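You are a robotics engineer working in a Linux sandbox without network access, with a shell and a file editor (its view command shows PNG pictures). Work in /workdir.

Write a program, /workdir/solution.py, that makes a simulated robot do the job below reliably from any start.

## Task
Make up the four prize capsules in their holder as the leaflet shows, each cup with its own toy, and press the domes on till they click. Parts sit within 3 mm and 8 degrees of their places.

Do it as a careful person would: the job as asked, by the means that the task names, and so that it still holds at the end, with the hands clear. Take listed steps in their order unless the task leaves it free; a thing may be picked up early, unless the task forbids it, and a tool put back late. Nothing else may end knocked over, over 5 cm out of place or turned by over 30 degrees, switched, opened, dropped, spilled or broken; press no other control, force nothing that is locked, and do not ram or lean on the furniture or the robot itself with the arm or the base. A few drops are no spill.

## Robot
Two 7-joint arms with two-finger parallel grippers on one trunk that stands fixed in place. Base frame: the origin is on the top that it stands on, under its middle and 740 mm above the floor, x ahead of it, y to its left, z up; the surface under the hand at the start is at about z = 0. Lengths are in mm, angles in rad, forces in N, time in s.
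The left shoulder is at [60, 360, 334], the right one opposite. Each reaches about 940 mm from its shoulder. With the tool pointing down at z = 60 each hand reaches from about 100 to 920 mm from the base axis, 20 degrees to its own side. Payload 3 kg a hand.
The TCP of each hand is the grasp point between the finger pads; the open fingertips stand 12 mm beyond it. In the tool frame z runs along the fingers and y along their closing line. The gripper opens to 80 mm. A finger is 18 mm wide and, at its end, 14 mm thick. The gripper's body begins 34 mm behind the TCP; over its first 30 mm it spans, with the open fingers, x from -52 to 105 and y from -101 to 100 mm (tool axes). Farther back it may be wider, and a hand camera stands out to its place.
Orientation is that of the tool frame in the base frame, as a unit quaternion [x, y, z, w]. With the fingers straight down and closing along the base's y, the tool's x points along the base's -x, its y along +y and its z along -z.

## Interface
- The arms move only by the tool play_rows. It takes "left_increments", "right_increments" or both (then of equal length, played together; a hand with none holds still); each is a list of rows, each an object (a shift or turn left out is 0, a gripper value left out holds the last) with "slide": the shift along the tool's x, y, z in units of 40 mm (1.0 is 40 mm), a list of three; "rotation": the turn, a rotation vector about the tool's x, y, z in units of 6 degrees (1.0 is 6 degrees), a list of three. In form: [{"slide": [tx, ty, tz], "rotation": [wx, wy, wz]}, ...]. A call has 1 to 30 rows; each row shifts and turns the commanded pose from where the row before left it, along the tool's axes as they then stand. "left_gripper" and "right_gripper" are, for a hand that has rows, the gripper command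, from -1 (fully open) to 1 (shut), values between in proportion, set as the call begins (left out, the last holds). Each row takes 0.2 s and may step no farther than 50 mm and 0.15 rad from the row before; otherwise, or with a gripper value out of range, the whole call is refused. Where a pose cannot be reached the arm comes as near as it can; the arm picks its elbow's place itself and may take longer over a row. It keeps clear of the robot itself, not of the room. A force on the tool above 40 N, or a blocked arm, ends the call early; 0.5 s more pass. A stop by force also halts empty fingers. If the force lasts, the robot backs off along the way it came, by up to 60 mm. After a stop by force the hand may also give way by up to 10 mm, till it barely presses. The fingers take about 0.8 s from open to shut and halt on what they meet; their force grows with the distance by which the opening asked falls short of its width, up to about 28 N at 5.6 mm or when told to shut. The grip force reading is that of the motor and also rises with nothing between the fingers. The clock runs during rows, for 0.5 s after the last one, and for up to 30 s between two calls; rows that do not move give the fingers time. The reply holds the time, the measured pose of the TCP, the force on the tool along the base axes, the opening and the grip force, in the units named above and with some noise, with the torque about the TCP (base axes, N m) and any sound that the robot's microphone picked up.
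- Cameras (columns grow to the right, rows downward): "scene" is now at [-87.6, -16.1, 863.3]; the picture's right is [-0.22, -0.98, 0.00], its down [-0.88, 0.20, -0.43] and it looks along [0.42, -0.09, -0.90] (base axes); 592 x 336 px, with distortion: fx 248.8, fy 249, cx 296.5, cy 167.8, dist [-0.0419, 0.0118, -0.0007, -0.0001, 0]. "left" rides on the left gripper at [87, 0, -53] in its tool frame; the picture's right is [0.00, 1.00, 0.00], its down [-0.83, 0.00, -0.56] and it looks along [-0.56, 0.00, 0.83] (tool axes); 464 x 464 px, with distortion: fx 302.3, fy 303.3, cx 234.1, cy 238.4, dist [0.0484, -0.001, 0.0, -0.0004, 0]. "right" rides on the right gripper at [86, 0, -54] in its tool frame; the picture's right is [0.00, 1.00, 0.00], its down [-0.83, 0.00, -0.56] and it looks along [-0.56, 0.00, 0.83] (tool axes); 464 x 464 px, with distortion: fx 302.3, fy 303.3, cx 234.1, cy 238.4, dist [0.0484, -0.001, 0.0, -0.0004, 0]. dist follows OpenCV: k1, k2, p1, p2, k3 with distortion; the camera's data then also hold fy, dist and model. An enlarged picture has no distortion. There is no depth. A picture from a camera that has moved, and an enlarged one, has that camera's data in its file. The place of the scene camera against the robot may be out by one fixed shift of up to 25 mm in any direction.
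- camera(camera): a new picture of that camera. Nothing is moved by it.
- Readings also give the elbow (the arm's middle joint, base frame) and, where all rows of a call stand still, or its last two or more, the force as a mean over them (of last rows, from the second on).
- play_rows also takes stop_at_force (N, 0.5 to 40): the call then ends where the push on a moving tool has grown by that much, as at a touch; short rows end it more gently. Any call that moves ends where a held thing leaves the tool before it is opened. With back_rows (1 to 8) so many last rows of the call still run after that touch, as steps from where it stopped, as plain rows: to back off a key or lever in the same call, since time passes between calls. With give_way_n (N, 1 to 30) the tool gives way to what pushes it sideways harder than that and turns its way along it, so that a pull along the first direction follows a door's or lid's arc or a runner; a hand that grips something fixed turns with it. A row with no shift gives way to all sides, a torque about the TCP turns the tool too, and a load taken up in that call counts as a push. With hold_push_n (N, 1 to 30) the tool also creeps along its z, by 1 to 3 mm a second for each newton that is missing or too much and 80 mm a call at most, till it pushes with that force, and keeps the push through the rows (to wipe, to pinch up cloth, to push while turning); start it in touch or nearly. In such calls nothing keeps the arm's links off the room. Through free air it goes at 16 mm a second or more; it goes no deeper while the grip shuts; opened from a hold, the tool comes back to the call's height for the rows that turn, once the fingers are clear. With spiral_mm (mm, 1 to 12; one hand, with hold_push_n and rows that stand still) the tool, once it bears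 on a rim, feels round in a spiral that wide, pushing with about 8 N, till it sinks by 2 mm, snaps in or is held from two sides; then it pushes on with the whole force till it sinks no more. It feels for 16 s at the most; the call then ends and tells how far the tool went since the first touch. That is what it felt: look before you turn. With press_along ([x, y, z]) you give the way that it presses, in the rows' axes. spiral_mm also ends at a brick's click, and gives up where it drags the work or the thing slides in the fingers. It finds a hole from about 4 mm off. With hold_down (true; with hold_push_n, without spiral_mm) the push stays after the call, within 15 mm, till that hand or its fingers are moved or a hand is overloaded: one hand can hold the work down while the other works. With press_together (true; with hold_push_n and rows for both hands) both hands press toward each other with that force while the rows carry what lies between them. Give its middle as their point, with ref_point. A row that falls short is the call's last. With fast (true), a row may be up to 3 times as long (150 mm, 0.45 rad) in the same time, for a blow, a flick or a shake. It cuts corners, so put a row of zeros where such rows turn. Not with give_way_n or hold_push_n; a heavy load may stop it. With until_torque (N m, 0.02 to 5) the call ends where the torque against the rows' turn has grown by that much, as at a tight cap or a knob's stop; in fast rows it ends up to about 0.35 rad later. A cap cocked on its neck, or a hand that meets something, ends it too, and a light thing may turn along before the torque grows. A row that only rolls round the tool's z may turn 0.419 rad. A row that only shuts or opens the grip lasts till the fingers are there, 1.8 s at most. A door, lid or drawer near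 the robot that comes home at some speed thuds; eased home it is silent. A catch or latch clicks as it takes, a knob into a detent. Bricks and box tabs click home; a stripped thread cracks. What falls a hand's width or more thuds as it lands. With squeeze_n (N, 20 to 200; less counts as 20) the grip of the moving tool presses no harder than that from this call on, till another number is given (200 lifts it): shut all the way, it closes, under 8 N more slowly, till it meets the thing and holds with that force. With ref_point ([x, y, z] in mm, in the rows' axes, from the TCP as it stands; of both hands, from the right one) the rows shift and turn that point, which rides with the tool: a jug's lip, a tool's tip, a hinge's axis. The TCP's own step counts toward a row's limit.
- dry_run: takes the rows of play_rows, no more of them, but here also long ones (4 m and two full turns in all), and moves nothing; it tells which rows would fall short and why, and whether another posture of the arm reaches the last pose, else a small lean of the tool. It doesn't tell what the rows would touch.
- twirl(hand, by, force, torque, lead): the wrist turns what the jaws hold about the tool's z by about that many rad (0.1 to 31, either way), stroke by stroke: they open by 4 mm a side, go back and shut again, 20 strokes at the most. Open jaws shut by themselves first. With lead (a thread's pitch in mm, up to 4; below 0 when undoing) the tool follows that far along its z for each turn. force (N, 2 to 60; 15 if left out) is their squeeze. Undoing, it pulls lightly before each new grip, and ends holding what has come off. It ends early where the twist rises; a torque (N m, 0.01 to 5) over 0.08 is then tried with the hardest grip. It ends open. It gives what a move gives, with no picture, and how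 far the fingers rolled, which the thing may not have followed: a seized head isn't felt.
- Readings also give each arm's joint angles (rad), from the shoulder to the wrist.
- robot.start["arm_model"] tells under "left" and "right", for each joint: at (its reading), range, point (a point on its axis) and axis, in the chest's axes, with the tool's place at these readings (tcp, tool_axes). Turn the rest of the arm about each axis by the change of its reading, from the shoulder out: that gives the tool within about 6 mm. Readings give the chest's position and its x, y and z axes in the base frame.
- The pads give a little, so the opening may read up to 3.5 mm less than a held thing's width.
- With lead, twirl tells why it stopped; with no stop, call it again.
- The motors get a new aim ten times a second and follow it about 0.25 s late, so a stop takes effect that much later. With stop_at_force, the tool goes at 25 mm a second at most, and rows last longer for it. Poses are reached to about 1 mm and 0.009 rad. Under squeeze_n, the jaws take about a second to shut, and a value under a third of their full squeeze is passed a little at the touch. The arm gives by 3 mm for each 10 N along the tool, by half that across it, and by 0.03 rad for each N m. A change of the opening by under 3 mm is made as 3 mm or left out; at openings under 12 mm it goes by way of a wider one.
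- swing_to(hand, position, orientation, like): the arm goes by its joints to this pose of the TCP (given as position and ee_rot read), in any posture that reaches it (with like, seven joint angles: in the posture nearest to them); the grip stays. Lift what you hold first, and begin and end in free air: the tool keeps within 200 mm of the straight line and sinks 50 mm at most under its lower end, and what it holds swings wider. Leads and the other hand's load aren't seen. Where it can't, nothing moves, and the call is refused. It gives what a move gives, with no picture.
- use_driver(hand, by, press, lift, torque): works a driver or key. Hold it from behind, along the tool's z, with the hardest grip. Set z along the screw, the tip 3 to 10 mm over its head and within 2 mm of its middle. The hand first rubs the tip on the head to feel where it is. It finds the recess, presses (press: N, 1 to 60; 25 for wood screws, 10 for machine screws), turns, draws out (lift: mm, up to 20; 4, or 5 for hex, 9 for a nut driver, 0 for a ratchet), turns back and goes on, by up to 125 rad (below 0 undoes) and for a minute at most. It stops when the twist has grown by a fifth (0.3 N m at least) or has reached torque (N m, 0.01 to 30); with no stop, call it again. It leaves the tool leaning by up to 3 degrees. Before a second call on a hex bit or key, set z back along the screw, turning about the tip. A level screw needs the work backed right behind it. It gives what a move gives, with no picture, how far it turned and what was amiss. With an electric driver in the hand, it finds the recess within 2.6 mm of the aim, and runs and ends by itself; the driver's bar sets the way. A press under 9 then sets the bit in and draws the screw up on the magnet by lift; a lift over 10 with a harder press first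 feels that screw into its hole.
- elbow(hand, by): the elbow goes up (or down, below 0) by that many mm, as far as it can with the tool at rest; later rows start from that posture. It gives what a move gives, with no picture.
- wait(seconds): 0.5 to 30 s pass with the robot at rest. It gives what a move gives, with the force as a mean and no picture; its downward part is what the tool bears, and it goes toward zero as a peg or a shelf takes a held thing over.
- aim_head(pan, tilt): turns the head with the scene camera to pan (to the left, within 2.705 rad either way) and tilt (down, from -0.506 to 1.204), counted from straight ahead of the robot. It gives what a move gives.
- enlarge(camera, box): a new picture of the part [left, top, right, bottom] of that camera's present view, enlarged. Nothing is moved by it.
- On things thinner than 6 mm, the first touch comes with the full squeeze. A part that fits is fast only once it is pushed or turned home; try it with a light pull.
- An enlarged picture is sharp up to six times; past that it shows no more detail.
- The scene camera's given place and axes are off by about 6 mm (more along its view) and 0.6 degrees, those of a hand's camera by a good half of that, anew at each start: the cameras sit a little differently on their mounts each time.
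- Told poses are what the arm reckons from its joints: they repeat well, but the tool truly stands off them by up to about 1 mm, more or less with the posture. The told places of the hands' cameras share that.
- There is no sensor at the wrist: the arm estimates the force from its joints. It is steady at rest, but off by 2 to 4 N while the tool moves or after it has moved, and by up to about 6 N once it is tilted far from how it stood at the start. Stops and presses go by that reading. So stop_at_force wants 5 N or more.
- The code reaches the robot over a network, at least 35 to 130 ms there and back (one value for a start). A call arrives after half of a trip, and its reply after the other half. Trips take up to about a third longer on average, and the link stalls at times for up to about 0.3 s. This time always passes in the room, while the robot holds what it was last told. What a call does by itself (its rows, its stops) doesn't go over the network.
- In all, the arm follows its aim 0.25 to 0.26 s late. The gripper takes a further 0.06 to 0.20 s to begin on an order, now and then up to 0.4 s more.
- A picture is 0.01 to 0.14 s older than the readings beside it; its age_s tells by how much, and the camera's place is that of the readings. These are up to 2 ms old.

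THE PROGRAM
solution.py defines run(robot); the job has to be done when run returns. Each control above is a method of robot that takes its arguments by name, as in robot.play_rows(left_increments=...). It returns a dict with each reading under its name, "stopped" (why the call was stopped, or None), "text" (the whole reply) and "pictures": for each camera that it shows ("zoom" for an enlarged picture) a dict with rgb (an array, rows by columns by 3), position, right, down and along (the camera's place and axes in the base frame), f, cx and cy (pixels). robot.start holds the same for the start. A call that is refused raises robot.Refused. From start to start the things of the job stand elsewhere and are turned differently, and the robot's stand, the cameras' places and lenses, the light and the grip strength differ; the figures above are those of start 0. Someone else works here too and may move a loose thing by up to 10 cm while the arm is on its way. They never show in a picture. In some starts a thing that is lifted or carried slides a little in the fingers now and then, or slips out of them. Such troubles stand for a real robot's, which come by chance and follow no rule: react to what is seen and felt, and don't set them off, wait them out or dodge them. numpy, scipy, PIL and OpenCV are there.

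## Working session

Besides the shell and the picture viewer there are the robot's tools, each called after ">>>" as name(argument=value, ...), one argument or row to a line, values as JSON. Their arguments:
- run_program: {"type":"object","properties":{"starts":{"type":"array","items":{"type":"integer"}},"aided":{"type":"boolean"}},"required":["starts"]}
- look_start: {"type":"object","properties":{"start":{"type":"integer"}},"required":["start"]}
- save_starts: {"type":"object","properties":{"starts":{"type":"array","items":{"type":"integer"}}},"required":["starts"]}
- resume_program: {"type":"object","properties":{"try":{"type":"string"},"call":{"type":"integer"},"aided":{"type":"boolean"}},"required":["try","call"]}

Start 0 reads:
t: 0.0
left_position: [523.5, 408.3, 303.7]
left_ee_rot: [-0.002, 1.0, 0.0, 0.0]
left_wrist_force: [0.0, 0.0, 0.0]
left_ft_torque: [0.0, 0.0, 0.0]
left_finger_gap: 79.9
left_grasp_force: 0.0
left_joint angles: [-0.113, -0.209, 0.009, 2.384, 0.003, 0.967, -0.103]
left_elbow: [75.0, 361.1, 660.1]
right_position: [484.4, -25.4, 261.9]
right_ee_rot: [0.0, 1.0, 0.0, 0.0]
right_wrist_force: [0.0, 0.0, 0.0]
right_ft_torque: [0.0, 0.0, 0.0]
right_finger_gap: 79.9
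right_grasp_force: 0.1
right_joint angles: [0.59, 0.059, 0.077, 2.185, -0.005, 0.897, 0.672]
right_elbow: [140.0, -298.0, 645.0]
chest position: [-0.1, 0.1, 334.0]
chest axes: [[1.0, 0.0004, 0.0], [-0.0004, 1.0, 0.0], [0.0, 0.0, 1.0]]
head pan, tilt: [-0.218, 1.131]
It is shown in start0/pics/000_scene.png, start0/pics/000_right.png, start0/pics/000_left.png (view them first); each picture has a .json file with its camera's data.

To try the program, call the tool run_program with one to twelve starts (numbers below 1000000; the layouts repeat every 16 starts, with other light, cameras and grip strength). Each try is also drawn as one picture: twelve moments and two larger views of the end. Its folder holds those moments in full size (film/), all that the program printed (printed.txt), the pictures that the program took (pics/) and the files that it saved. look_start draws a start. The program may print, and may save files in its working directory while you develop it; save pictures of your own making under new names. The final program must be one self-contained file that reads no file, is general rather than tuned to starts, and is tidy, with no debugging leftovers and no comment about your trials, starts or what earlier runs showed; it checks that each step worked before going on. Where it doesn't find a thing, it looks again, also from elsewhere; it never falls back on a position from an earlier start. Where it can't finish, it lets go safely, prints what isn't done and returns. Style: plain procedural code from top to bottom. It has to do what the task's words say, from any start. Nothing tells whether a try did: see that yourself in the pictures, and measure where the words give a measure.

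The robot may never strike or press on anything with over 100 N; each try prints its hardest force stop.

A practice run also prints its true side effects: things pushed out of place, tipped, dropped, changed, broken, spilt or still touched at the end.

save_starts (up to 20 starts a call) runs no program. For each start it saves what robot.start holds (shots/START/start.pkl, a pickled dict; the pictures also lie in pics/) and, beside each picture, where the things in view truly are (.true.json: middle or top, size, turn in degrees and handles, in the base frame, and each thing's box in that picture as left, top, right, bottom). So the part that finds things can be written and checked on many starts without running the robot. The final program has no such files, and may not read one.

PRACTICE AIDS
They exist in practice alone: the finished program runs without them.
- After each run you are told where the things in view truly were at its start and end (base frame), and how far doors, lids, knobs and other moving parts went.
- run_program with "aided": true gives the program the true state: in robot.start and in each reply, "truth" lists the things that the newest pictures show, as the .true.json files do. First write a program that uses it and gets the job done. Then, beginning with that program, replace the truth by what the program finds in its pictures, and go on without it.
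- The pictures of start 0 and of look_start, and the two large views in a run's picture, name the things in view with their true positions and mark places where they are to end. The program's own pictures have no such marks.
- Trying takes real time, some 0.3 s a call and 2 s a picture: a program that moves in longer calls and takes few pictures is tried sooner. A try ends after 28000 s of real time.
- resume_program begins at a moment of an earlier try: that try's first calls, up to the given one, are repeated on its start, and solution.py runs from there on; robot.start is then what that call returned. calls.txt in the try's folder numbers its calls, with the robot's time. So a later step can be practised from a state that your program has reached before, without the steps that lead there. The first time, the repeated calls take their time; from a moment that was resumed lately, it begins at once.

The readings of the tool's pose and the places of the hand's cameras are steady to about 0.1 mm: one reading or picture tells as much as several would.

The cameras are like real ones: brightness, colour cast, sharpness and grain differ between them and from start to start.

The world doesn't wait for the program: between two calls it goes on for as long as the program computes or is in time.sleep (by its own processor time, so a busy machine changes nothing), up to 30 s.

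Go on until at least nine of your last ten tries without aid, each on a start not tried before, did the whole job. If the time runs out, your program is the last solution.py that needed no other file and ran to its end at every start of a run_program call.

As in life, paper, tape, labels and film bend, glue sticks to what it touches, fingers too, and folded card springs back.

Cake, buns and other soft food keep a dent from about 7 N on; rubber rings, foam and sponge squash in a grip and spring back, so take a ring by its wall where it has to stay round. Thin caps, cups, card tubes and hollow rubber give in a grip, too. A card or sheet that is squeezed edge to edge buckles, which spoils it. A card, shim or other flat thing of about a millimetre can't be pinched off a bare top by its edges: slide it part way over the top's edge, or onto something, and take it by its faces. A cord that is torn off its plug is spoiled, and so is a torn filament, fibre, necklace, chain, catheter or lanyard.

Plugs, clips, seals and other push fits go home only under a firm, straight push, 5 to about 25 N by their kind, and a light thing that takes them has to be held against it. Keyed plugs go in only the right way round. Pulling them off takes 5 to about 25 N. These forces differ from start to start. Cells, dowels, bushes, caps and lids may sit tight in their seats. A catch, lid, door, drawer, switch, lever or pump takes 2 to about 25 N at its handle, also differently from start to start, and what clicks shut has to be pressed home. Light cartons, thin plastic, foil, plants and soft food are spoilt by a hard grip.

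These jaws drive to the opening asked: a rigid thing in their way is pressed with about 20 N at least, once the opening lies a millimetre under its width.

```bash
cd /workdir; ls -laR . | head -50; cat start0/pics/*.json
```

```text
.:
total 16
drwxr-xr-x  4 agent agent 4096 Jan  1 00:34 .
drwxr-xr-x 22 root  root  4096 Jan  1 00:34 ..
drwxr-xr-x  2 agent agent 4096 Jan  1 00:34 pics
drwxr-xr-x  3 agent agent 4096 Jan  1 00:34 start0

./pics:
total 8
drwxr-xr-x 2 agent agent 4096 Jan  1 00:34 .
drwxr-xr-x 4 agent agent 4096 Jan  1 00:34 ..

./start0:
total 12
drwxr-xr-x 3 agent agent 4096 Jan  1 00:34 .
drwxr-xr-x 4 agent agent 4096 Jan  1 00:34 ..
drwxr-xr-x 2 agent agent 4096 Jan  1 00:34 pics

./start0/pics:
total 740
drwxr-xr-x 2 agent agent   4096 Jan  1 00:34 .
drwxr-xr-x 3 agent agent   4096 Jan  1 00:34 ..
-rw-r--r-- 1 agent agent    265 Jan  1  1970 000_left.json
-rw-r--r-- 1 agent agent 215023 Jan  1  1970 000_left.png
-rw-r--r-- 1 agent agent    266 Jan  1  1970 000_right.json
-rw-r--r-- 1 agent agent 250429 Jan  1  1970 000_right.png
-rw-r--r-- 1 agent agent    275 Jan  1  1970 000_scene.json
-rw-r--r-- 1 agent agent 265414 Jan  1  1970 000_scene.png
{"position": [436.3, 406.8, 357.6], "right": [-0.0038, 1.0, -0.0002], "down": [0.827, 0.0033, 0.5623], "along": [0.5623, 0.002, -0.827], "f": 302.3, "cx": 234.1, "cy": 238.4, "fy": 303.3, "dist": [0.0484, -0.001, 0.0, -0.0004, 0], "model": "radial", "age_s": 0.032}{"position": [397.8, -25.3, 316.2], "right": [-0.002, 1.0, 0.0007], "down": [0.8277, 0.0013, 0.5613], "along": [0.5613, 0.0017, -0.8277], "f": 302.3, "cx": 234.1, "cy": 238.4, "fy": 303.3, "dist": [0.0484, -0.001, 0.0, -0.0004, 0], "model": "radial", "age_s": 0.026}{"position": [-87.6, -16.1, 863.3], "right": [-0.2162, -0.9763, 0.0], "down": [-0.8833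, 0.1956, -0.4261], "along": [0.416, -0.0921, -0.9047], "f": 248.8, "cx": 296.5, "cy": 167.8, "fy": 249.0, "dist": [-0.0419, 0.0118, -0.0007, -0.0001, 0], "model": "radial", "age_s": 0.045}
```

View /workdir/start0/pics/000_scene.png

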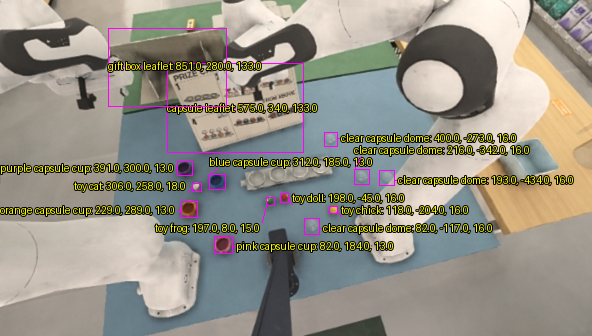

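View /workdir/start0/pics/000_right.png

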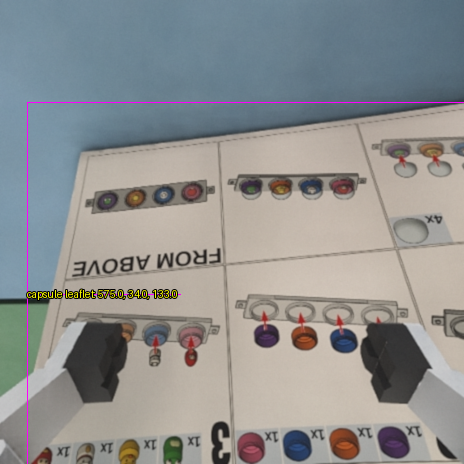

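View /workdir/start0/pics/000_left.png

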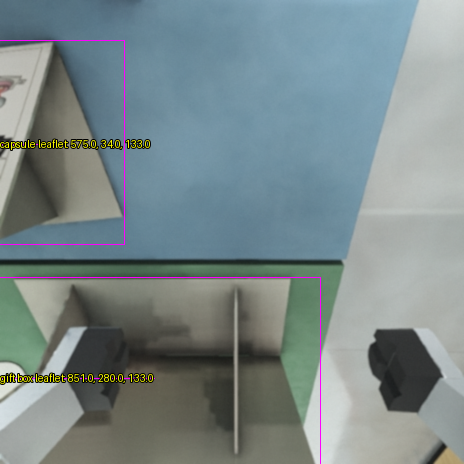

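>>> save_starts(
  starts=[0,1,2,3,4,5,6,7,8,9,10,11,12,13,14,15],
)

```text
shots/0: start.pkl, pics/000_scene.true.json, pics/000_right.true.json, pics/000_left.true.json
shots/1: start.pkl, pics/000_scene.true.json, pics/000_right.true.json, pics/000_left.true.json
shots/2: start.pkl, pics/000_scene.true.json, pics/000_right.true.json, pics/000_left.true.json
shots/3: start.pkl, pics/000_scene.true.json, pics/000_right.true.json, pics/000_left.true.json
shots/4: start.pkl, pics/000_scene.true.json, pics/000_right.true.json, pics/000_left.true.json
shots/5: start.pkl, pics/000_scene.true.json, pics/000_right.true.json, pics/000_left.true.json
shots/6: start.pkl, pics/000_scene.true.json, pics/000_right.true.json, pics/000_left.true.json
shots/7: start.pkl, pics/000_scene.true.json, pics/000_right.true.json, pics/000_left.true.json
shots/8: start.pkl, pics/000_scene.true.json, pics/000_right.true.json, pics/000_left.true.json
shots/9: start.pkl, pics/000_scene.true.json, pics/000_right.true.json, pics/000_left.true.json
shots/10: start.pkl, pics/000_scene.true.json, pics/000_right.true.json, pics/000_left.true.json
shots/11: start.pkl, pics/000_scene.true.json, pics/000_right.true.json, pics/000_left.true.json
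shots/12: start.pkl, pics/000_scene.true.json, pics/000_right.true.json, pics/000_left.true.json
shots/13: start.pkl, pics/000_scene.true.json, pics/000_right.true.json, pics/000_left.true.json
shots/14: start.pkl, pics/000_scene.true.json, pics/000_right.true.json, pics/000_left.true.json
shots/15: start.pkl, pics/000_scene.true.json, pics/000_right.true.json, pics/000_left.true.json
```

```bash
cd /workdir; ls -R . | head -60; nproc; free -g; python3 -c "import cv2, scipy, numpy; print(cv2.__version__, scipy.__version__, numpy.__version__)"; python3 --version; pip list 2>/dev/null | head -50
```

```text
.:
pics
shots
start0

./pics:

./shots:
0
1
10
11
12
13
14
15
2
3
4
5
6
7
8
9

./shots/0:
pics
start.pkl

./shots/0/pics:
000_left.json
000_left.png
000_left.true.json
000_right.json
000_right.png
000_right.true.json
000_scene.json
000_scene.png
000_scene.true.json

./shots/1:
pics
start.pkl

./shots/1/pics:
000_left.json
000_left.png
000_left.true.json
000_right.json
000_right.png
000_right.true.json
000_scene.json
000_scene.png
000_scene.true.json

./shots/10:
pics
start.pkl

./shots/10/pics:
2
               total        used        free      shared  buff/cache   available
Mem:               3           0           3           0           0           3
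Swap:              0           0           0
4.12.0 1.16.1 2.3.5
Python 3.13.15
```

```bash
cd /workdir; cat shots/0/pics/000_scene.true.json; echo; python3 -c "
import pickle
s=pickle.load(open('shots/0/start.pkl','rb'))
for k,v in s.items():
    if k=='pictures':
        for c,p in v.items(): print(c,{a:(b if a!='rgb' else b.shape) for a,b in p.items()})
    else: print(k,':',v)
"
python3 -c "
from PIL import Image
for part in range(2):
    W=Image.new('RGB',(592*3,336*3))
    for i in range(8):
        W.paste(Image.open(f'shots/{part*8+i}/pics/000_scene.png'),((i%3)*592,(i//3)*336))
    W.save(f'pics/all{part}.png')
"
```

```text
{"time_s": 0.0, "things": [{"name": "pink capsule cup", "centre": [82.0, 184.0, 13.0], "size": [52.0, 52.0, 26.0], "yaw": 34.0, "tilt": 0, "foot_top_z": [0.0, 26.0], "box": [214, 236, 232, 253]}, {"name": "toy doll", "centre": [198.0, -45.0, 16.0], "size": [26.0, 26.0, 31.0], "yaw": 23.0, "tilt": 0, "foot_top_z": [0.0, 31.0], "box": [280, 193, 288, 202]}, {"name": "blue capsule cup", "centre": [312.0, 185.0, 13.0], "size": [52.0, 52.0, 26.0], "yaw": 163.0, "tilt": 0, "foot_top_z": [0.0, 26.0], "box": [209, 174, 225, 189]}, {"name": "toy cat", "centre": [306.0, 258.0, 18.0], "size": [24.0, 24.0, 35.0], "yaw": 11.0, "tilt": 0, "foot_top_z": [0.0, 35.0], "box": [192, 183, 201, 191]}, {"name": "orange capsule cup", "centre": [229.0, 289.0, 13.0], "size": [52.0, 52.0, 26.0], "yaw": -108.0, "tilt": 0, "foot_top_z": [0.0, 26.0], "box": [181, 201, 197, 217]}, {"name": "toy chick", "centre": [118.0, -204.0, 16.0], "size": [26.0, 26.0, 32.0], "yaw": 118.0, "tilt": 0, "foot_top_z": [0.0, 32.0], "box": [329, 206, 337, 213]}, {"name": "purple capsule cup", "centre": [391.0, 300.0, 13.0], "size": [52.0, 52.0, 26.0], "yaw": -136.0, "tilt": 0, "foot_top_z":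 [0.0, 26.0], "box": [177, 161, 192, 175]}, {"name": "toy frog", "centre": [197.0, 8.0, 15.0], "size": [26.0, 26.0, 29.0], "yaw": 126.0, "tilt": 0, "foot_top_z": [0.0, 29.0], "box": [266, 197, 274, 205]}, {"name": "clear capsule dome", "centre": [216.0, -342.0, 16.0], "size": [53.0, 53.0, 32.0], "yaw": 37.0, "tilt": 0, "foot_top_z": [0.0, 32.0], "box": [354, 169, 369, 184]}, {"name": "clear capsule dome", "centre": [400.0, -273.0, 16.0], "size": [53.0, 53.0, 32.0], "yaw": 149.0, "tilt": 0, "foot_top_z": [0.0, 32.0], "box": [324, 132, 337, 146]}, {"name": "clear capsule dome", "centre": [82.0, -117.0, 16.0], "size": [53.0, 53.0, 32.0], "yaw": 34.0, "tilt": 0, "foot_top_z": [0.0, 32.0], "box": [304, 218, 319, 234]}, {"name": "clear capsule dome", "centre": [193.0, -434.0, 16.0], "size": [53.0, 53.0, 32.0], "yaw": -82.0, "tilt": 0, "foot_top_z": [0.0, 32.0], "box": [379, 170, 394, 185]}, {"name": "capsule leaflet", "centre": [575.0, 34.0, 133.0], "size": [420.0, 193.0, 265.0], "yaw": -83.0, "tilt": 0, "foot_top_z": [0.0, 265.0], "box": [167, 63, 303, 152]}, {"name": "gift box leaflet", "centre": [851.0, 280.0, 133.0], "size": [420.0, 193.0, 265.0], "yaw": 90.0, "tilt": 0, "foot_top_z": [0.0, 265.0], "box": [108, 28, 226, 106]}]}
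stopped : None
text : t: 0.0
left_position: [523.5, 408.3, 303.7]
left_ee_rot: [-0.002, 1.0, 0.0, 0.0]
left_wrist_force: [0.0, 0.0, 0.0]
left_ft_torque: [0.0, 0.0, 0.0]
left_finger_gap: 79.9
left_grasp_force: 0.0
left_joint angles: [-0.113, -0.209, 0.009, 2.384, 0.003, 0.967, -0.103]
left_elbow: [75.0, 361.1, 660.1]
right_position: [484.4, -25.4, 261.9]
right_ee_rot: [0.0, 1.0, 0.0, 0.0]
right_wrist_force: [0.0, 0.0, 0.0]
right_ft_torque: [0.0, 0.0, 0.0]
right_finger_gap: 79.9
right_grasp_force: 0.1
right_joint angles: [0.59, 0.059, 0.077, 2.185, -0.005, 0.897, 0.672]
right_elbow: [140.0, -298.0, 645.0]
chest position: [-0.1, 0.1, 334.0]
chest axes: [[1.0, 0.0004, 0.0], [-0.0004, 1.0, 0.0], [0.0, 0.0, 1.0]]
head pan, tilt: [-0.218, 1.131]
t : 0.0
left_position : [523.5, 408.3, 303.7]
left_ee_rot : [-0.002, 1.0, 0.0, 0.0]
left_wrist_force : [0.0, 0.0, 0.0]
left_ft_torque : [0.0, 0.0, 0.0]
left_finger_gap : 79.9
left_grasp_force : 0.0
left_joint angles : [-0.113, -0.209, 0.009, 2.384, 0.003, 0.967, -0.103]
left_elbow : [75.0, 361.1, 660.1]
right_position : [484.4, -25.4, 261.9]
right_ee_rot : [0.0, 1.0, 0.0, 0.0]
right_wrist_force : [0.0, 0.0, 0.0]
right_ft_torque : [0.0, 0.0, 0.0]
right_finger_gap : 79.9
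right_grasp_force : 0.1
right_joint angles : [0.59, 0.059, 0.077, 2.185, -0.005, 0.897, 0.672]
right_elbow : [140.0, -298.0, 645.0]
chest position : [-0.1, 0.1, 334.0]
chest axes : [[1.0, 0.0004, 0.0], [-0.0004, 1.0, 0.0], [0.0, 0.0, 1.0]]
head pan, tilt : [-0.218, 1.131]
scene {'position': array([-87.6, -16.1, 863.3]), 'right': array([-0.2162, -0.9763,  0.    ]), 'down': array([-0.8833,  0.1956, -0.4261]), 'along': array([ 0.416 , -0.0921, -0.9047]), 'f': 248.8, 'cx': 296.5, 'cy': 167.8, 'fy': 249.0, 'dist': array([-0.0419,  0.0118, -0.0007, -0.0001,  0.    ]), 'model': 'radial', 'age_s': 0.045, 'rgb': (336, 592, 3)}
right {'position': array([397.8, -25.3, 316.2]), 'right': array([-2.e-03,  1.e+00,  7.e-04]), 'down': array([0.8277, 0.0013, 0.5613]), 'along': array([ 0.5613,  0.0017, -0.8277]), 'f': 302.3, 'cx': 234.1, 'cy': 238.4, 'fy': 303.3, 'dist': array([ 0.0484, -0.001 ,  0.    , -0.0004,  0.    ]), 'model': 'radial', 'age_s': 0.026, 'rgb': (464, 464, 3)}
left {'position': array([436.3, 406.8, 357.6]), 'right': array([-3.8e-03,  1.0e+00, -2.0e-04]), 'down': array([0.827 , 0.0033, 0.5623]), 'along': array([ 0.5623,  0.002 , -0.827 ]), 'f': 302.3, 'cx': 234.1, 'cy': 238.4, 'fy': 303.3, 'dist': array([ 0.0484, -0.001 ,  0.    , -0.0004,  0.    ]), 'model': 'radial', 'age_s': 0.032, 'rgb': (464, 464, 3)}
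arm_model : {'left': {'at': [-0.11327, -0.20979, 0.00925, 2.38342, 0.00297, 0.96744, -0.1035], 'range': [[-2.86234, 2.86234], [-1.72788, 1.72788], [-2.86234, 2.86234], [0.10472, 3.03687], [-2.86234, 2.86234], [-0.57596, 3.12414], [-3.64774, 2.07694]], 'point': [[60.0, 360.0, 0.0], [60.0, 360.0, 0.0], [-5.4, 352.6, 309.1], [74.9, 360.9, 326.3], [436.0, 399.0, 176.5], [436.0, 399.0, 176.5], [523.5, 408.2, 69.6]], 'axis': [[0.0, 0.0, -1.0], [-0.113, 0.9936, 0.0], [0.2069, 0.0235, -0.9781], [-0.104, 0.9946, 0.0019], [-0.8192, -0.0868, 0.5669], [-0.1057, 0.9944, -0.0005], [-0.0006, 0.0004, 1.0]], 'slides': [False, False, False, False, False, False, False], 'tcp': [523.6, 408.2, -30.4], 'tool_axes': [[-1.0, -0.0023, -0.0006], [-0.0023, 1.0, -0.0004], [0.0006, -0.0004, -1.0]]}, 'right': {'at': [0.59079, 0.05986, 0.07749, 2.18602, -0.00559, 0.8964, 0.67125], 'range': [[-2.86234, 2.86234], [-1.72788, 1.72788], [-2.86234, 2.86234], [0.10472, 3.03687], [-2.86234, 2.86234], [-0.57596, 3.12414], [-3.64774, 2.07694]], 'point': [[60.0, -360.0, 0.0], [60.0, -360.0, 0.0], [75.7, -349.5, 315.5], [140.3, -298.4, 310.6], [415.6, -80.1, 135.1], [415.6, -80.1, 135.1], [484.5, -25.4, 28.1]], 'axis': [[0.0, 0.0, 1.0], [-0.557, 0.8305, 0.0], [0.0496, 0.0333, 0.9982], [-0.6195, 0.785, 0.0046], [0.6112, 0.486, -0.6247], [-0.6223, 0.7828, 0.0002], [-0.0004, -0.0001, -1.0]], 'slides': [False, False, False, False, False, False, False], 'tcp': [484.4, -25.4, -71.9], 'tool_axes': [[-1.0, -0.0004, 0.0004], [-0.0004, 1.0, -0.0001], [-0.0004, -0.0001, -1.0]]}}
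```

View /workdir/pics/all0.png

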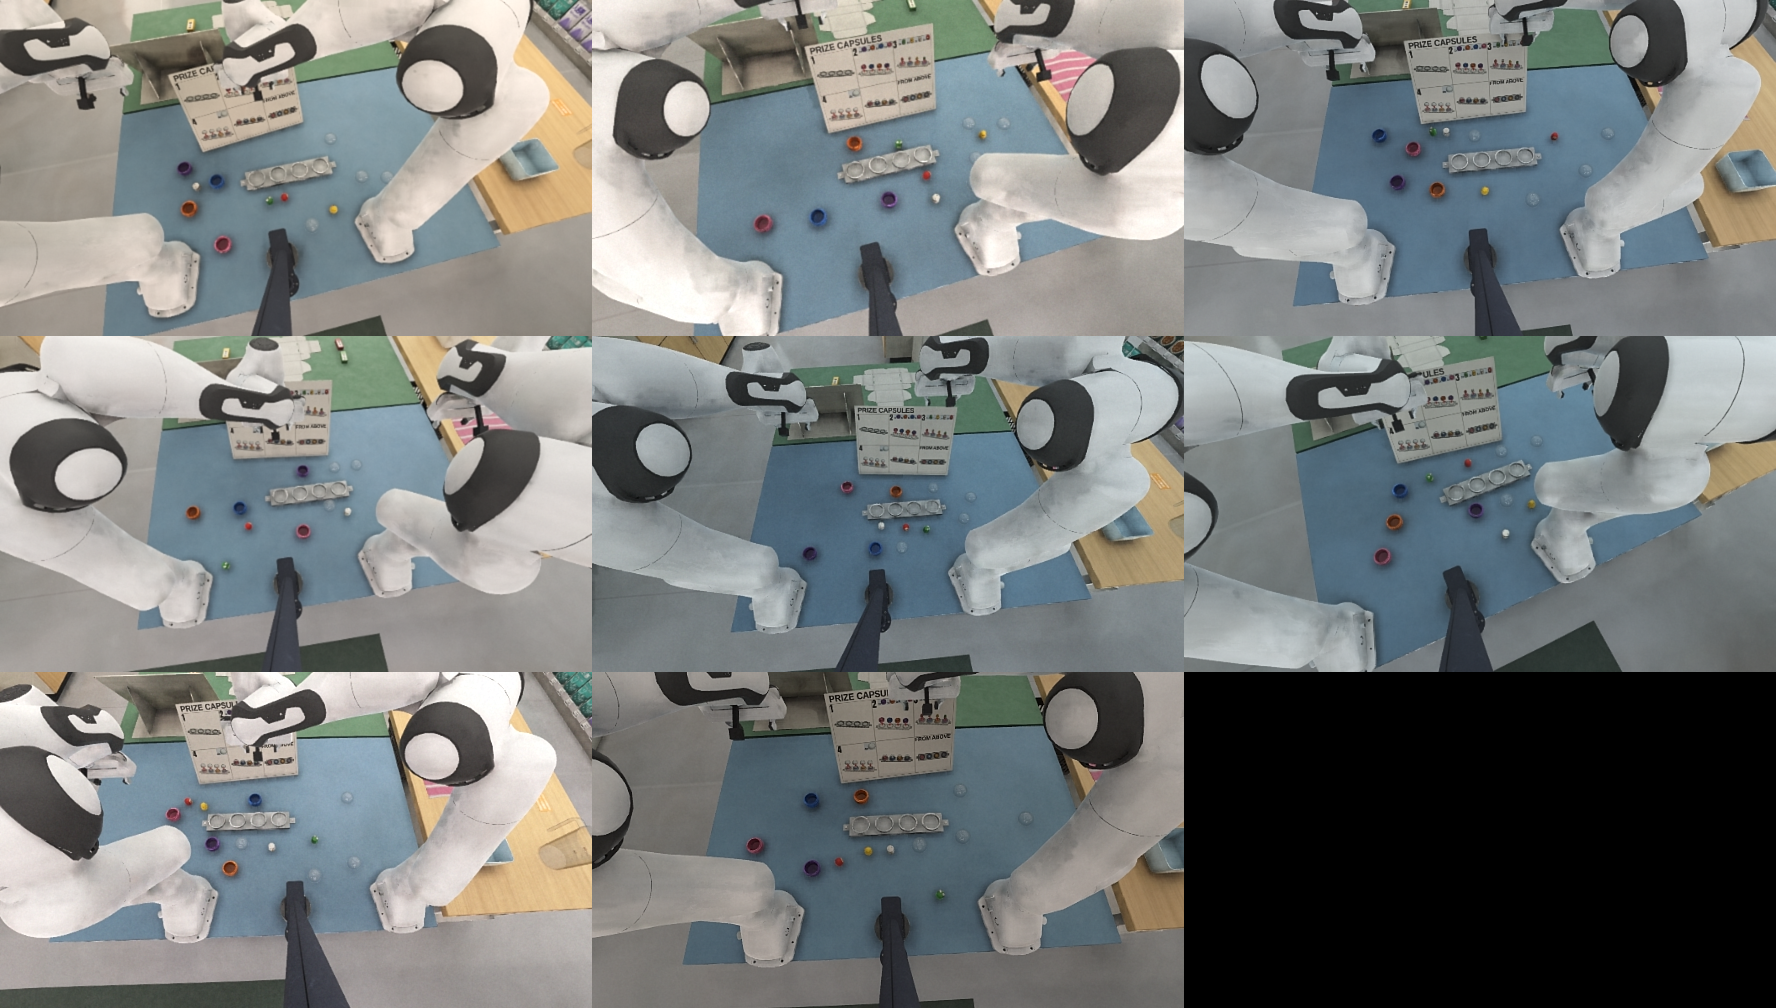

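View /workdir/pics/all1.png

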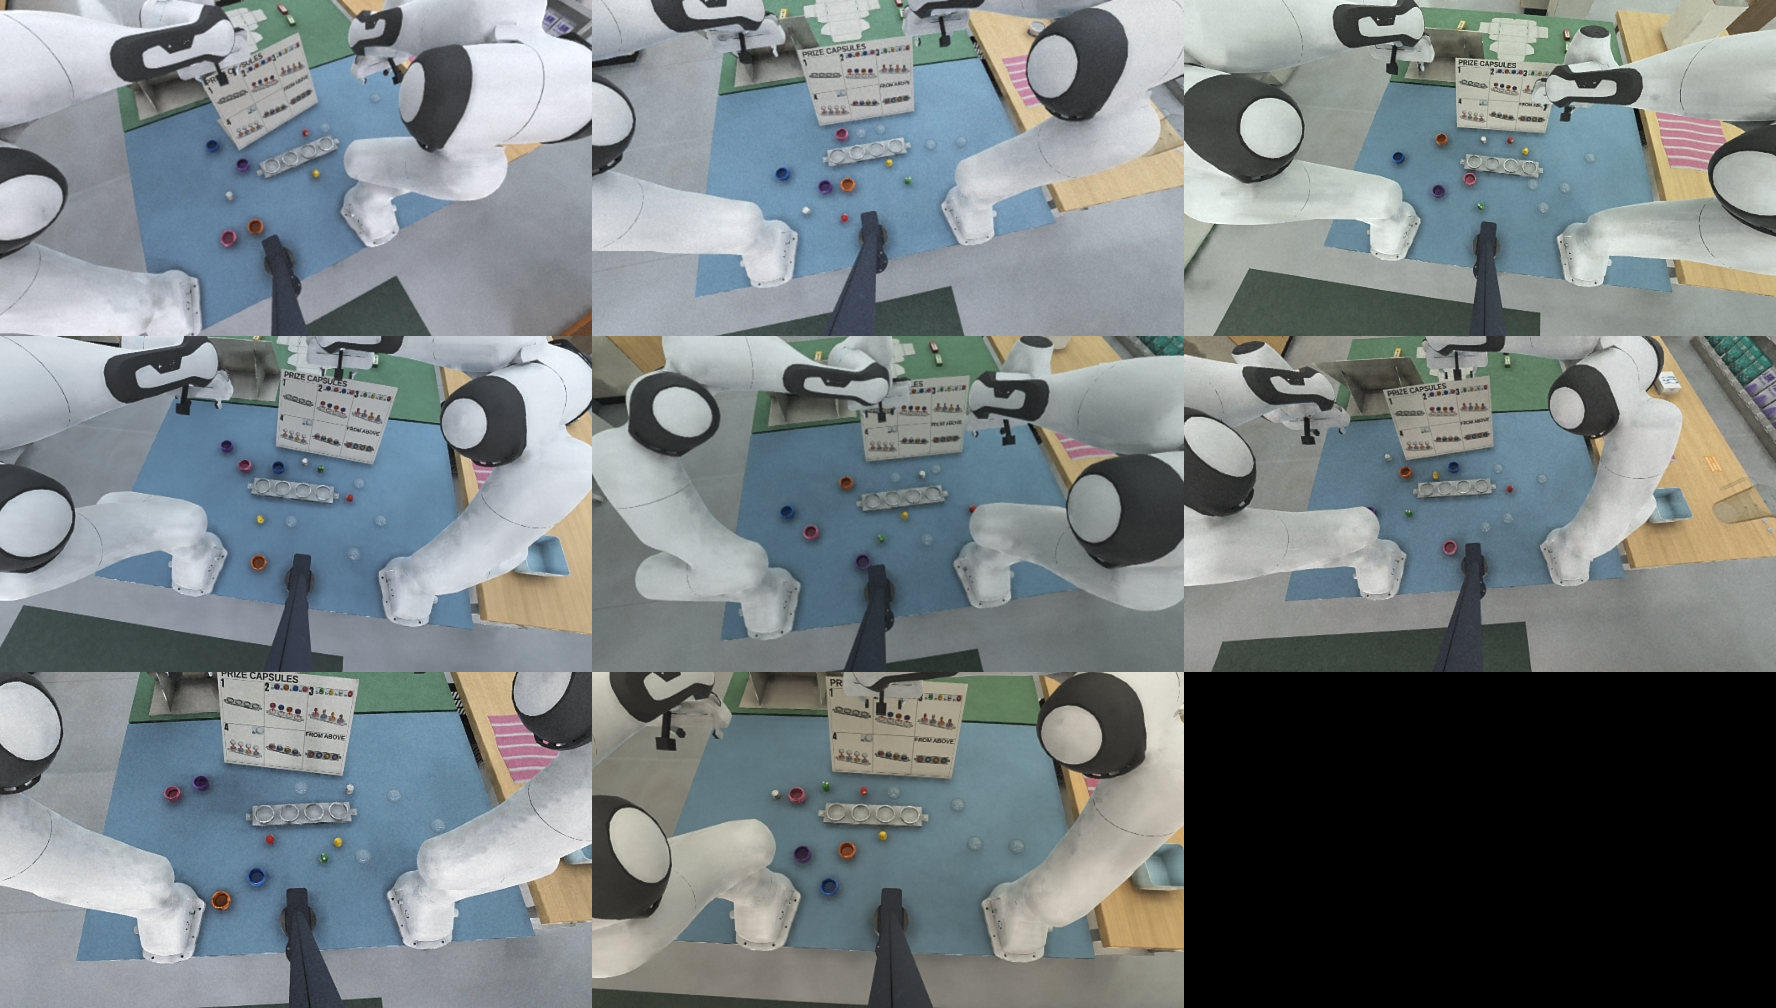

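```bash
cd /workdir; cat > tab.py <<'E'
import json,pickle,numpy as np
for i in range(16):
    s=pickle.load(open(f'shots/{i}/start.pkl','rb'))
    T=json.load(open(f'shots/{i}/pics/000_scene.true.json'))['things']
    print(i,'L',s['left_position'],'R',s['right_position'],'cam',s['pictures']['scene']['position'],s['head pan, tilt'], 'sh',s['arm_model']['left']['point'][0],s['arm_model']['right']['point'][0],s['chest position'])
    print('   ',' '.join(f"{t['name'].replace('capsule ','').replace('toy ','').replace('clear ','').replace(' cup','')}({t['centre'][0]:.0f},{t['centre'][1]:.0f}"+(f",y{t['yaw']:.0f}" if 'leaf' in t['name'] else '')+")" for t in sorted(T,key=lambda t:t['name'])))
E
python3 tab.py
```

```text
0 L [523.5, 408.3, 303.7] R [484.4, -25.4, 261.9] cam [-87.6 -16.1 863.3] [-0.218, 1.131] sh [60.0, 360.0, 0.0] [60.0, -360.0, 0.0] [-0.1, 0.1, 334.0]
    blue(312,185) leaflet(575,34,y-83) dome(216,-342) dome(400,-273) dome(82,-117) dome(193,-434) gift box leaflet(851,280,y90) orange(229,289) pink(82,184) purple(391,300) cat(306,258) chick(118,-204) doll(198,-45) frog(197,8)
1 L [662.9, 36.1, 348.8] R [407.0, -518.5, 285.8] cam [-87.1 -19.7 864.4] [-0.264, 1.117] sh [60.0, 360.0, 0.0] [60.0, -360.0, 0.0] [0.0, 0.0, 334.0]
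    blue(210,135) leaflet(619,-154,y-89) dome(428,-462) dome(284,-431) dome(395,-591) gift box leaflet(901,230,y90) orange(445,-29) pink(233,306) purple(210,-93) cat(176,-242) chick(367,-490) doll(262,-239) frog(405,-182)
2 L [570.2, 355.2, 267.2] R [653.1, -196.0, 262.7] cam [-86.   -7.1 863.4] [-0.094, 1.129] sh [60.0, 360.0, 0.0] [60.0, -360.0, 0.0] [-0.1, -0.0, 334.1]
    blue(484,336) leaflet(632,-27,y-88) dome(262,-409) dome(175,-198) dome(448,-25) dome(406,-538) gift box leaflet(901,280,y90) orange(241,124) pink(413,207) purple(283,261) cat(473,81) chick(222,-39) doll(412,-326) frog(481,134)
3 L [484.5, -20.5, 245.6] R [368.0, -561.9, 321.6] cam [-88.2  -9.7 862. ] [-0.134, 1.147] sh [60.0, 360.0, 0.0] [60.0, -360.0, 0.0] [-0.1, 0.1, 334.0]
    blue(310,155) leaflet(632,-41,y-95) dome(447,-353) dome(273,-200) dome(447,-255) orange(314,339) pink(180,-80) purple(444,-117) cat(235,-264) chick(282,-512) doll(229,125) frog(93,215)
4 L [581.1, 272.4, 276.3] R [606.5, -275.8, 333.6] cam [-80.1  -5.9 868.1] [-0.075, 1.068] sh [60.0, 360.0, 0.0] [60.0, -360.0, 0.0] [-0.2, -0.3, 333.9]
    blue(175,4) leaflet(624,-155,y-96) dome(277,-377) dome(438,-273) dome(173,-101) dome(377,-432) gift box leaflet(901,230,y90) orange(429,-102) pink(472,117) purple(175,261) cat(269,-25) doll(256,-126) frog(239,-208)
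5 L [485.7, -7.7, 285.3] R [395.7, -541.9, 272.0] cam [-90.7 -29.7 864.2] [-0.403, 1.119] sh [60.0, 360.0, 0.0] [60.0, -360.0, 0.0] [-0.1, 0.1, 333.9]
    blue(428,73) leaflet(621,-170,y-98) dome(433,-486) dome(244,-263) dome(442,-336) orange(318,124) pink(217,192) purple(248,-148) cat(130,-204) chick(194,-335) doll(441,-195) frog(439,-41)
6 L [362.5, 544.8, 255.9] R [476.1, 93.5, 248.1] cam [-88.6  -2.6 861.4] [-0.035, 1.157] sh [60.0, 360.0, 0.0] [60.0, -360.0, 0.0] [-0.0, 0.0, 334.0]
    blue(432,145) leaflet(638,183,y-85) dome(246,192) dome(157,-221) dome(434,-230) dome(115,-72) orange(150,227) pink(377,467) purple(246,299) cat(226,79) chick(410,349) doll(435,416) frog(250,-82)
7 L [512.7, 347.4, 302.7] R [608.0, -118.9, 261.1] cam [-89.1  -3.6 861. ] [-0.051, 1.162] sh [60.0, 360.0, 0.0] [60.0, -360.0, 0.0] [-0.1, 0.0, 334.0]
    blue(449,266) leaflet(635,-38,y-85) dome(340,-482) dome(284,-253) dome(465,-270) dome(259,-104) orange(453,88) pink(283,445) purple(194,247) cat(245,-6) chick(245,66) doll(212,161) frog(90,-152)
8 L [512.2, -47.4, 350.0] R [382.5, -530.5, 271.9] cam [-92.  -32.1 864.1] [-0.44, 1.121] sh [60.0, 360.0, 0.0] [60.0, -360.0, 0.0] [-0.1, -0.0, 333.9]
    blue(529,77) leaflet(609,-202,y-78) dome(416,-388) dome(467,-677) orange(144,32) pink(146,130) purple(393,-8) cat(292,79) chick(240,-253) doll(427,-299)
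9 L [583.3, 255.3, 327.5] R [542.4, -303.0, 326.5] cam [-90.7 -12.9 860.8] [-0.183, 1.166] sh [60.0, 360.0, 0.0] [60.0, -360.0, 0.0] [-0.1, -0.1, 334.0]
    blue(304,311) leaflet(600,-58,y-90) dome(430,-20) dome(311,-425) dome(434,-104) dome(323,-295) gift box leaflet(901,330,y90) orange(211,64) pink(436,61) purple(219,150) cat(140,227) chick(273,-109) doll(87,92) frog(185,-166)
10 L [512.5, 334.5, 343.2] R [474.3, -198.3, 250.6] cam [-87.9   8.9 862.2] [0.124, 1.147] sh [60.0, 360.0, 0.0] [60.0, -360.0, 0.0] [-0.0, -0.1, 334.1]
    blue(320,425) leaflet(623,-8,y-88) dome(425,-420) dome(173,-211) dome(267,-167) dome(269,-301) orange(436,255) pink(257,98) purple(189,218) cat(456,64) chick(422,-129) doll(469,-59) frog(148,38)
11 L [423.8, 344.1, 338.8] R [621.1, -39.4, 322.8] cam [-88.9   9.6 861.6] [0.134, 1.154] sh [60.0, 360.0, 0.0] [60.0, -360.0, 0.0] [-0.1, 0.0, 333.8]
    blue(433,142) leaflet(621,-46,y-95) dome(209,58) dome(256,-274) dome(404,-189) dome(117,-177) orange(44,148) pink(423,281) purple(511,379) cat(473,38) chick(203,173) doll(333,-154) frog(450,-31)
12 L [555.0, -71.4, 249.0] R [404.4, -408.3, 268.7] cam [-84.8 -10.4 864.7] [-0.136, 1.112] sh [60.0, 360.0, 0.0] [60.0, -360.0, 0.0] [0.0, -0.1, 334.0]
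    blue(336,318) leaflet(630,-213,y-91) dome(455,-288) dome(435,-114) dome(160,-190) orange(435,86) pink(241,226) purple(110,47) cat(432,-223) chick(264,-124) doll(253,-387) frog(185,-26)
13 L [466.0, 483.9, 265.4] R [626.3, 12.2, 332.5] cam [-91.2  -4.3 859.7] [-0.063, 1.182] sh [60.0, 360.0, 0.0] [60.0, -360.0, 0.0] [0.0, -0.1, 334.0]
    blue(444,70) leaflet(625,97,y-83) dome(425,-132) dome(185,-147) dome(153,-53) dome(359,-323) orange(433,288) pink(81,93) purple(246,430) cat(518,377) chick(408,150) doll(318,-171) frog(234,263)
14 L [590.7, 247.7, 340.4] R [617.9, -320.1, 315.2] cam [-90.3  -3.8 860.2] [-0.054, 1.173] sh [60.0, 360.0, 0.0] [60.0, -360.0, 0.0] [-0.0, -0.1, 334.0]
    blue(134,115) leaflet(616,8,y-101) dome(183,-209) dome(275,-467) dome(434,-33) dome(391,-345) gift box leaflet(901,330,y90) orange(69,217) pink(434,398) purple(471,305) cat(421,-197) chick(233,-138) doll(253,74) frog(183,-90)
15 L [373.6, 478.9, 327.4] R [534.7, 44.2, 283.4] cam [-90.8   2.8 859.9] [0.042, 1.178] sh [60.0, 360.0, 0.0] [60.0, -360.0, 0.0] [-0.0, -0.1, 334.1]
    blue(92,183) leaflet(599,13,y-91) dome(428,5) dome(251,-258) dome(390,-211) dome(248,-392) orange(208,142) pink(399,330) purple(189,278) cat(397,402) chick(264,35) doll(425,107) frog(438,238)
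```

>>> look_start(
  start=14,
)

```text
t: 0.0
left_position: [590.7, 247.7, 340.4]
left_ee_rot: [0.0, 1.0, 0.0, 0.001]
left_wrist_force: [0.0, 0.0, 0.0]
left_ft_torque: [0.0, 0.0, 0.0]
left_finger_gap: 79.9
left_grasp_force: 0.0
left_joint angles: [0.131, -0.021, 0.077, 2.073, 0.002, 1.089, 0.208]
left_elbow: [134.1, 344.0, 652.0]
right_position: [617.9, -320.1, 315.2]
right_ee_rot: [0.001, 1.0, 0.0, 0.0]
right_wrist_force: [0.0, 0.0, 0.0]
right_ft_torque: [0.0, 0.0, 0.0]
right_finger_gap: 79.9
right_grasp_force: 0.1
right_joint angles: [0.052, 0.051, 0.019, 2.051, 0.0, 1.04, 0.073]
right_elbow: [158.0, -352.9, 645.0]
chest position: [-0.0, -0.1, 334.0]
chest axes: [[1.0, 0.0004, 0.0], [-0.0004, 1.0, 0.0], [0.0, 0.0, 1.0]]
head pan, tilt: [-0.054, 1.173]
pictures: runs/002_start14/pics/000_scene.png, runs/002_start14/pics/000_right.png, runs/002_start14/pics/000_left.png
```

```bash
cd /workdir; cat > solution.py <<'E'
import numpy as np, pickle
from scipy.spatial.transform import Rotation as Rot

def down(yaw=0.0, pitch=0.0):
    return (Rot.from_euler('z', yaw) * Rot.from_euler('y', np.pi + pitch))

def run(robot):
    st = dict(robot.start)
    def upd(r):
        st.update(r); return r
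    def move(hand, p, R, step=40, **kw):
        p0 = np.array(st[hand+'_position']); R0 = Rot.from_quat(st[hand+'_ee_rot'])
        rv = (R0.inv()*R).as_rotvec()
        n = int(max(1, np.ceil(np.linalg.norm(np.array(p)-p0)/step), np.ceil(np.linalg.norm(rv)/0.14)))
        rows=[]
        for i in range(n):
            Ri = R0*Rot.from_rotvec(rv*i/n)
            rows.append({'slide': (Ri.inv().apply((np.array(p)-p0)/n)/40).tolist(), 'rotation': (rv/n/np.radians(6)).tolist()})
        r = upd(robot.play_rows(**{hand+'_increments': rows}, **kw))
        print(hand, p, '->', r[hand+'_position'], r['stopped'], list(r['pictures']))
        return r
    r = move('left', [400, 450, 330], down())
    print(r['text'])
    move('right', [400, -450, 330], down())
    r = robot.camera(camera='scene'); print(r['text'])
    r = robot.enlarge(camera='scene', box=[205, 0, 375, 110]); print(r['text'])
    print({k:(v if k!='rgb' else v.shape) for k,v in r['pictures']['zoom'].items()})
    r = robot.enlarge(camera='scene', box=[240, 110, 370, 180])
    r = robot.enlarge(camera='scene', box=[280, 40, 365, 100])
    r = robot.enlarge(camera='scene', box=[320, 130, 460, 200])
    move('right', [330, 0, 250], down())
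    move('right', [300, -50, 130], down())
    r = robot.enlarge(camera='right', box=[100, 100, 364, 364])
    move('right', [183, -209, 130], down())
    r = robot.enlarge(camera='right', box=[150, 150, 314, 314])
    move('right', [233, -138, 130], down())
    r = robot.enlarge(camera='right', box=[150, 150, 314, 314])
    move('left', [434, 398, 130], down())
    r = robot.enlarge(camera='left', box=[150, 150, 314, 314])
E
```

```text
(no output)
```

>>> run_program(
  starts=[14],
  aided=true,
)

```text
start 14: the program ran to its end; ended at 16 s after 16 calls; force stops 0; side effects: none; picture: runs/003_start14/film.png
truly, at the start (base frame, mm): pink capsule cup middle [434.0, 398.0, 13.0], turned 24.0 degrees; toy doll middle [253.0, 74.0, 16.0], turned 46.0 degrees; blue capsule cup middle [134.0, 115.0, 13.0], turned -17.0 degrees; toy cat middle [421.0, -197.0, 18.0], turned 151.0 degrees; orange capsule cup middle [69.0, 217.0, 13.0], turned -150.0 degrees; toy chick middle [233.0, -138.0, 16.0], turned -104.0 degrees; purple capsule cup middle [471.0, 305.0, 13.0], turned 128.0 degrees; toy frog middle [183.0, -90.0, 15.0], turned -168.0 degrees; clear capsule dome middle [183.0, -209.0, 16.0], turned 71.0 degrees; clear capsule dome middle [275.0, -467.0, 16.0], turned 178.0 degrees; clear capsule dome middle [434.0, -33.0, 16.0], turned -105.0 degrees; clear capsule dome middle [391.0, -345.0, 16.0], turned -81.0 degrees; capsule leaflet middle [616.0, 8.0, 133.0], turned -101.0 degrees; gift box leaflet middle [901.0, 330.0, 133.0], turned 90.0 degrees
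truly, at the end (base frame, mm): pink capsule cup middle [434.0, 398.0, 13.0], turned 24.0 degrees; toy doll middle [253.0, 74.0, 16.0], turned 46.0 degrees; blue capsule cup middle [134.0, 115.0, 13.0], turned -17.0 degrees; toy cat middle [421.0, -197.0, 18.0], turned 151.0 degrees; orange capsule cup middle [69.0, 217.0, 13.0], turned -150.0 degrees; toy chick middle [233.0, -138.0, 16.0], turned -104.0 degrees; purple capsule cup middle [471.0, 305.0, 13.0], turned 128.0 degrees; toy frog middle [183.0, -90.0, 15.0], turned -168.0 degrees; clear capsule dome middle [183.0, -209.0, 16.0], turned 71.0 degrees; clear capsule dome middle [275.0, -467.0, 16.0], turned 178.0 degrees; clear capsule dome middle [434.0, -33.0, 16.0], turned -105.0 degrees; clear capsule dome middle [391.0, -345.0, 16.0], turned -81.0 degrees; capsule leaflet middle [616.0, 8.0, 133.0], turned -101.0 degrees
left [400, 450, 330] -> [401.3, 449.6, 330.6] None []
t: 2.7
left_position: [401.3, 449.6, 330.6]
left_ee_rot: [0.0, 1.0, 0.0, 0.001]
left_wrist_force: [-0.2, 0.3, -0.6]
left_ft_torque: [-0.1, -0.11, 0.0]
left_finger_gap: 79.9
left_grasp_force: 0.1
left_joint angles: [-0.073, -0.623, -0.171, 2.658, -0.112, 1.101, -0.161]
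left_elbow: [-58.9, 365.1, 638.1]
right_position: [617.9, -320.4, 315.2]
right_ee_rot: [0.001, 1.0, 0.0, 0.0]
right_wrist_force: [-0.1, 0.2, -0.6]
right_ft_torque: [0.05, 0.08, 0.03]
right_finger_gap: 79.9
right_grasp_force: 0.0
right_joint angles: [0.052, 0.051, 0.019, 2.051, -0.002, 1.04, 0.073]
right_elbow: [158.0, -352.9, 645.0]
left joints allow a turn about the tool's z of: [4.363, -3.316]
chest position: [-0.0, -0.1, 334.0]
chest axes: [[1.0, 0.0, 0.0], [0.0, 1.0, 0.0], [0.0, 0.0, 1.0]]
head pan, tilt: [-0.054, 1.173]
right [400, -450, 330] -> [400.9, -449.7, 330.4] None []
taken
2.98 times; it has an f, cx and cy of its own
{'position': array([-90.3,  -3.8, 860.2]), 'right': array([-0.0541, -0.9985,  0.    ]), 'down': array([-0.9207,  0.0499, -0.387 ]), 'along': array([ 0.3864, -0.0209, -0.9221]), 'f': 862.0, 'cx': 315.7, 'cy': 506.7, 'age_s': 0.036, 'rgb': (335, 592, 3)}
right [330, 0, 250] -> [327.5, 0.2, 249.8] None []
right [300, -50, 130] -> [301.2, -49.9, 129.1] None []
right [183, -209, 130] -> [222.0, -155.3, 130.0] None []
right [233, -138, 130] -> [232.9, -138.1, 130.1] None []
left [434, 398, 130] -> [432.7, 397.4, 129.9] None []
```

```bash
cd /workdir; ls -R runs/003_start14; cat runs/003_start14/calls.txt
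```

```text
runs/003_start14:
calls.txt
film
film.png
pics
printed.txt
solution.py

runs/003_start14/film:
00_0s.png
01_0s.png
02_5s.png
03_5s.png
04_5s.png
05_5s.png
06_5s.png
07_13s.png
08_13s.png
09_13s.png
10_16s.png
11_16s.png

runs/003_start14/pics:
000_left.json
000_left.png
000_right.json
000_right.png
000_scene.json
000_scene.png
004_scene.json
004_scene.png
005_zoom.json
005_zoom.png
006_zoom.json
006_zoom.png
007_zoom.json
007_zoom.png
008_zoom.json
008_zoom.png
011_zoom.json
011_zoom.png
014_zoom.json
014_zoom.png
016_zoom.json
016_zoom.png
018_zoom.json
018_zoom.png
1 2.7 s play_rows
2 5.4 s play_rows
3 5.5 s camera
4 5.5 s enlarge
5 5.6 s enlarge
6 5.6 s enlarge
7 5.7 s enlarge
8 8.6 s play_rows
9 10.0 s play_rows
10 10.0 s enlarge
11 13.3 s play_rows
12 13.3 s enlarge
13 14.2 s play_rows
14 14.2 s enlarge
15 16.0 s play_rows
16 16.0 s enlarge
```

View /workdir/runs/003_start14/film.png

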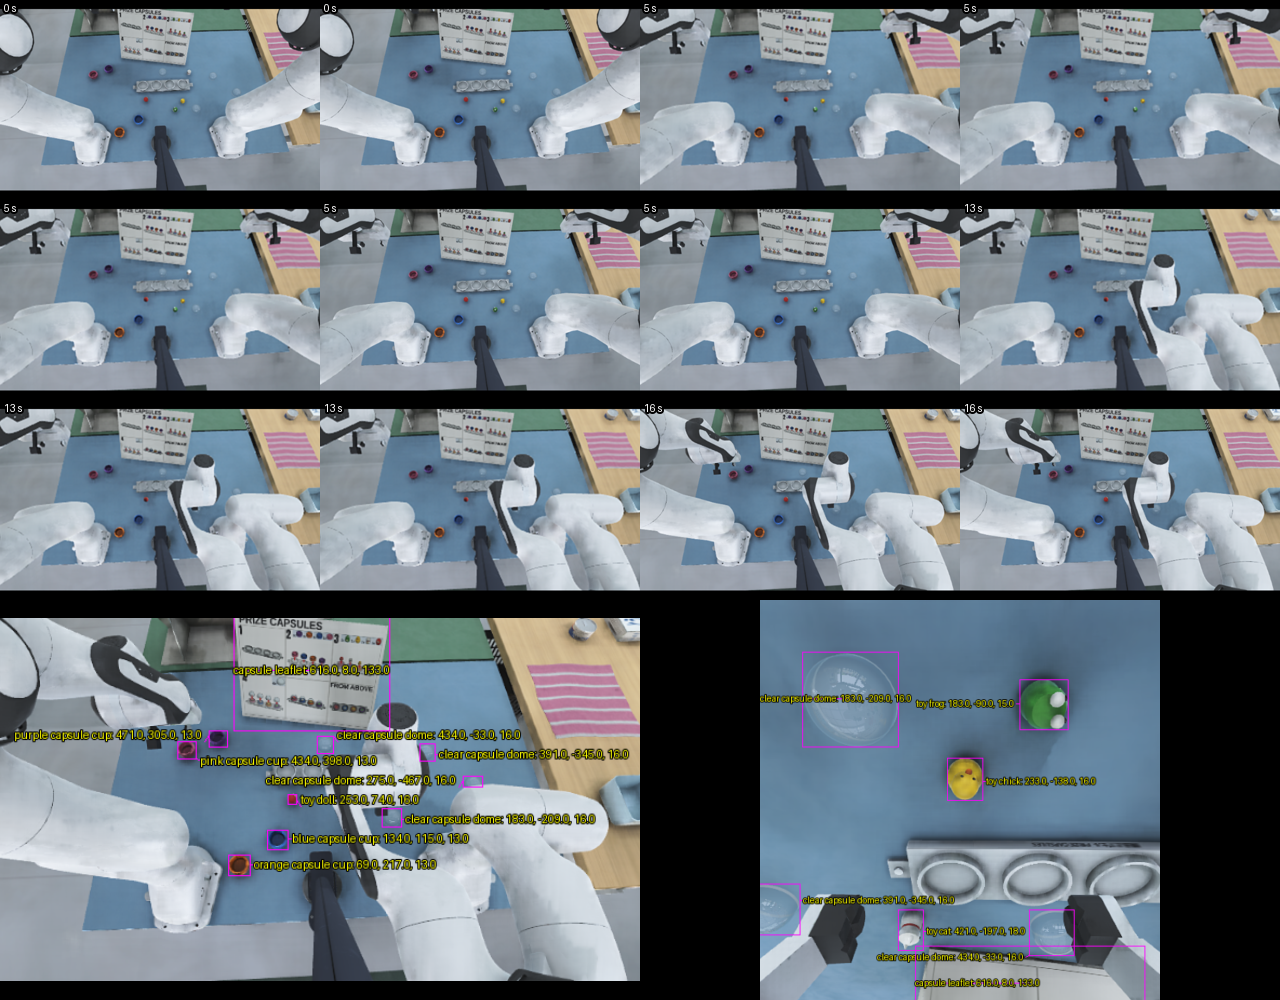

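```bash
cd /workdir; cat > mont.py <<'E'
import sys
from PIL import Image, ImageDraw
out=sys.argv[1]; cols=int(sys.argv[2]); sc=float(sys.argv[3]); fs=sys.argv[4:]
ims=[Image.open(f).convert('RGB') for f in fs]
ims=[i.resize((int(i.width*sc),int(i.height*sc)),Image.LANCZOS) for i in ims]
w=max(i.width for i in ims); h=max(i.height for i in ims)
W=Image.new('RGB',(w*cols,h*((len(ims)+cols-1)//cols)))
for k,i in enumerate(ims):
    ImageDraw.Draw(i).text((2,2),'/'.join(fs[k].split('/')[-3::2]),fill=(255,255,0))
    W.paste(i,((k%cols)*w,(k//cols)*h))
W.save(out)
E
P=runs/003_start14/pics; python3 mont.py pics/m.png 2 1.5 $P/005_zoom.png $P/006_zoom.png $P/007_zoom.png $P/008_zoom.png;  python3 mont.py pics/m2.png 2 1.2 $P/011_zoom.png $P/014_zoom.png $P/016_zoom.png $P/018_zoom.png
```

```text
(no output)
```

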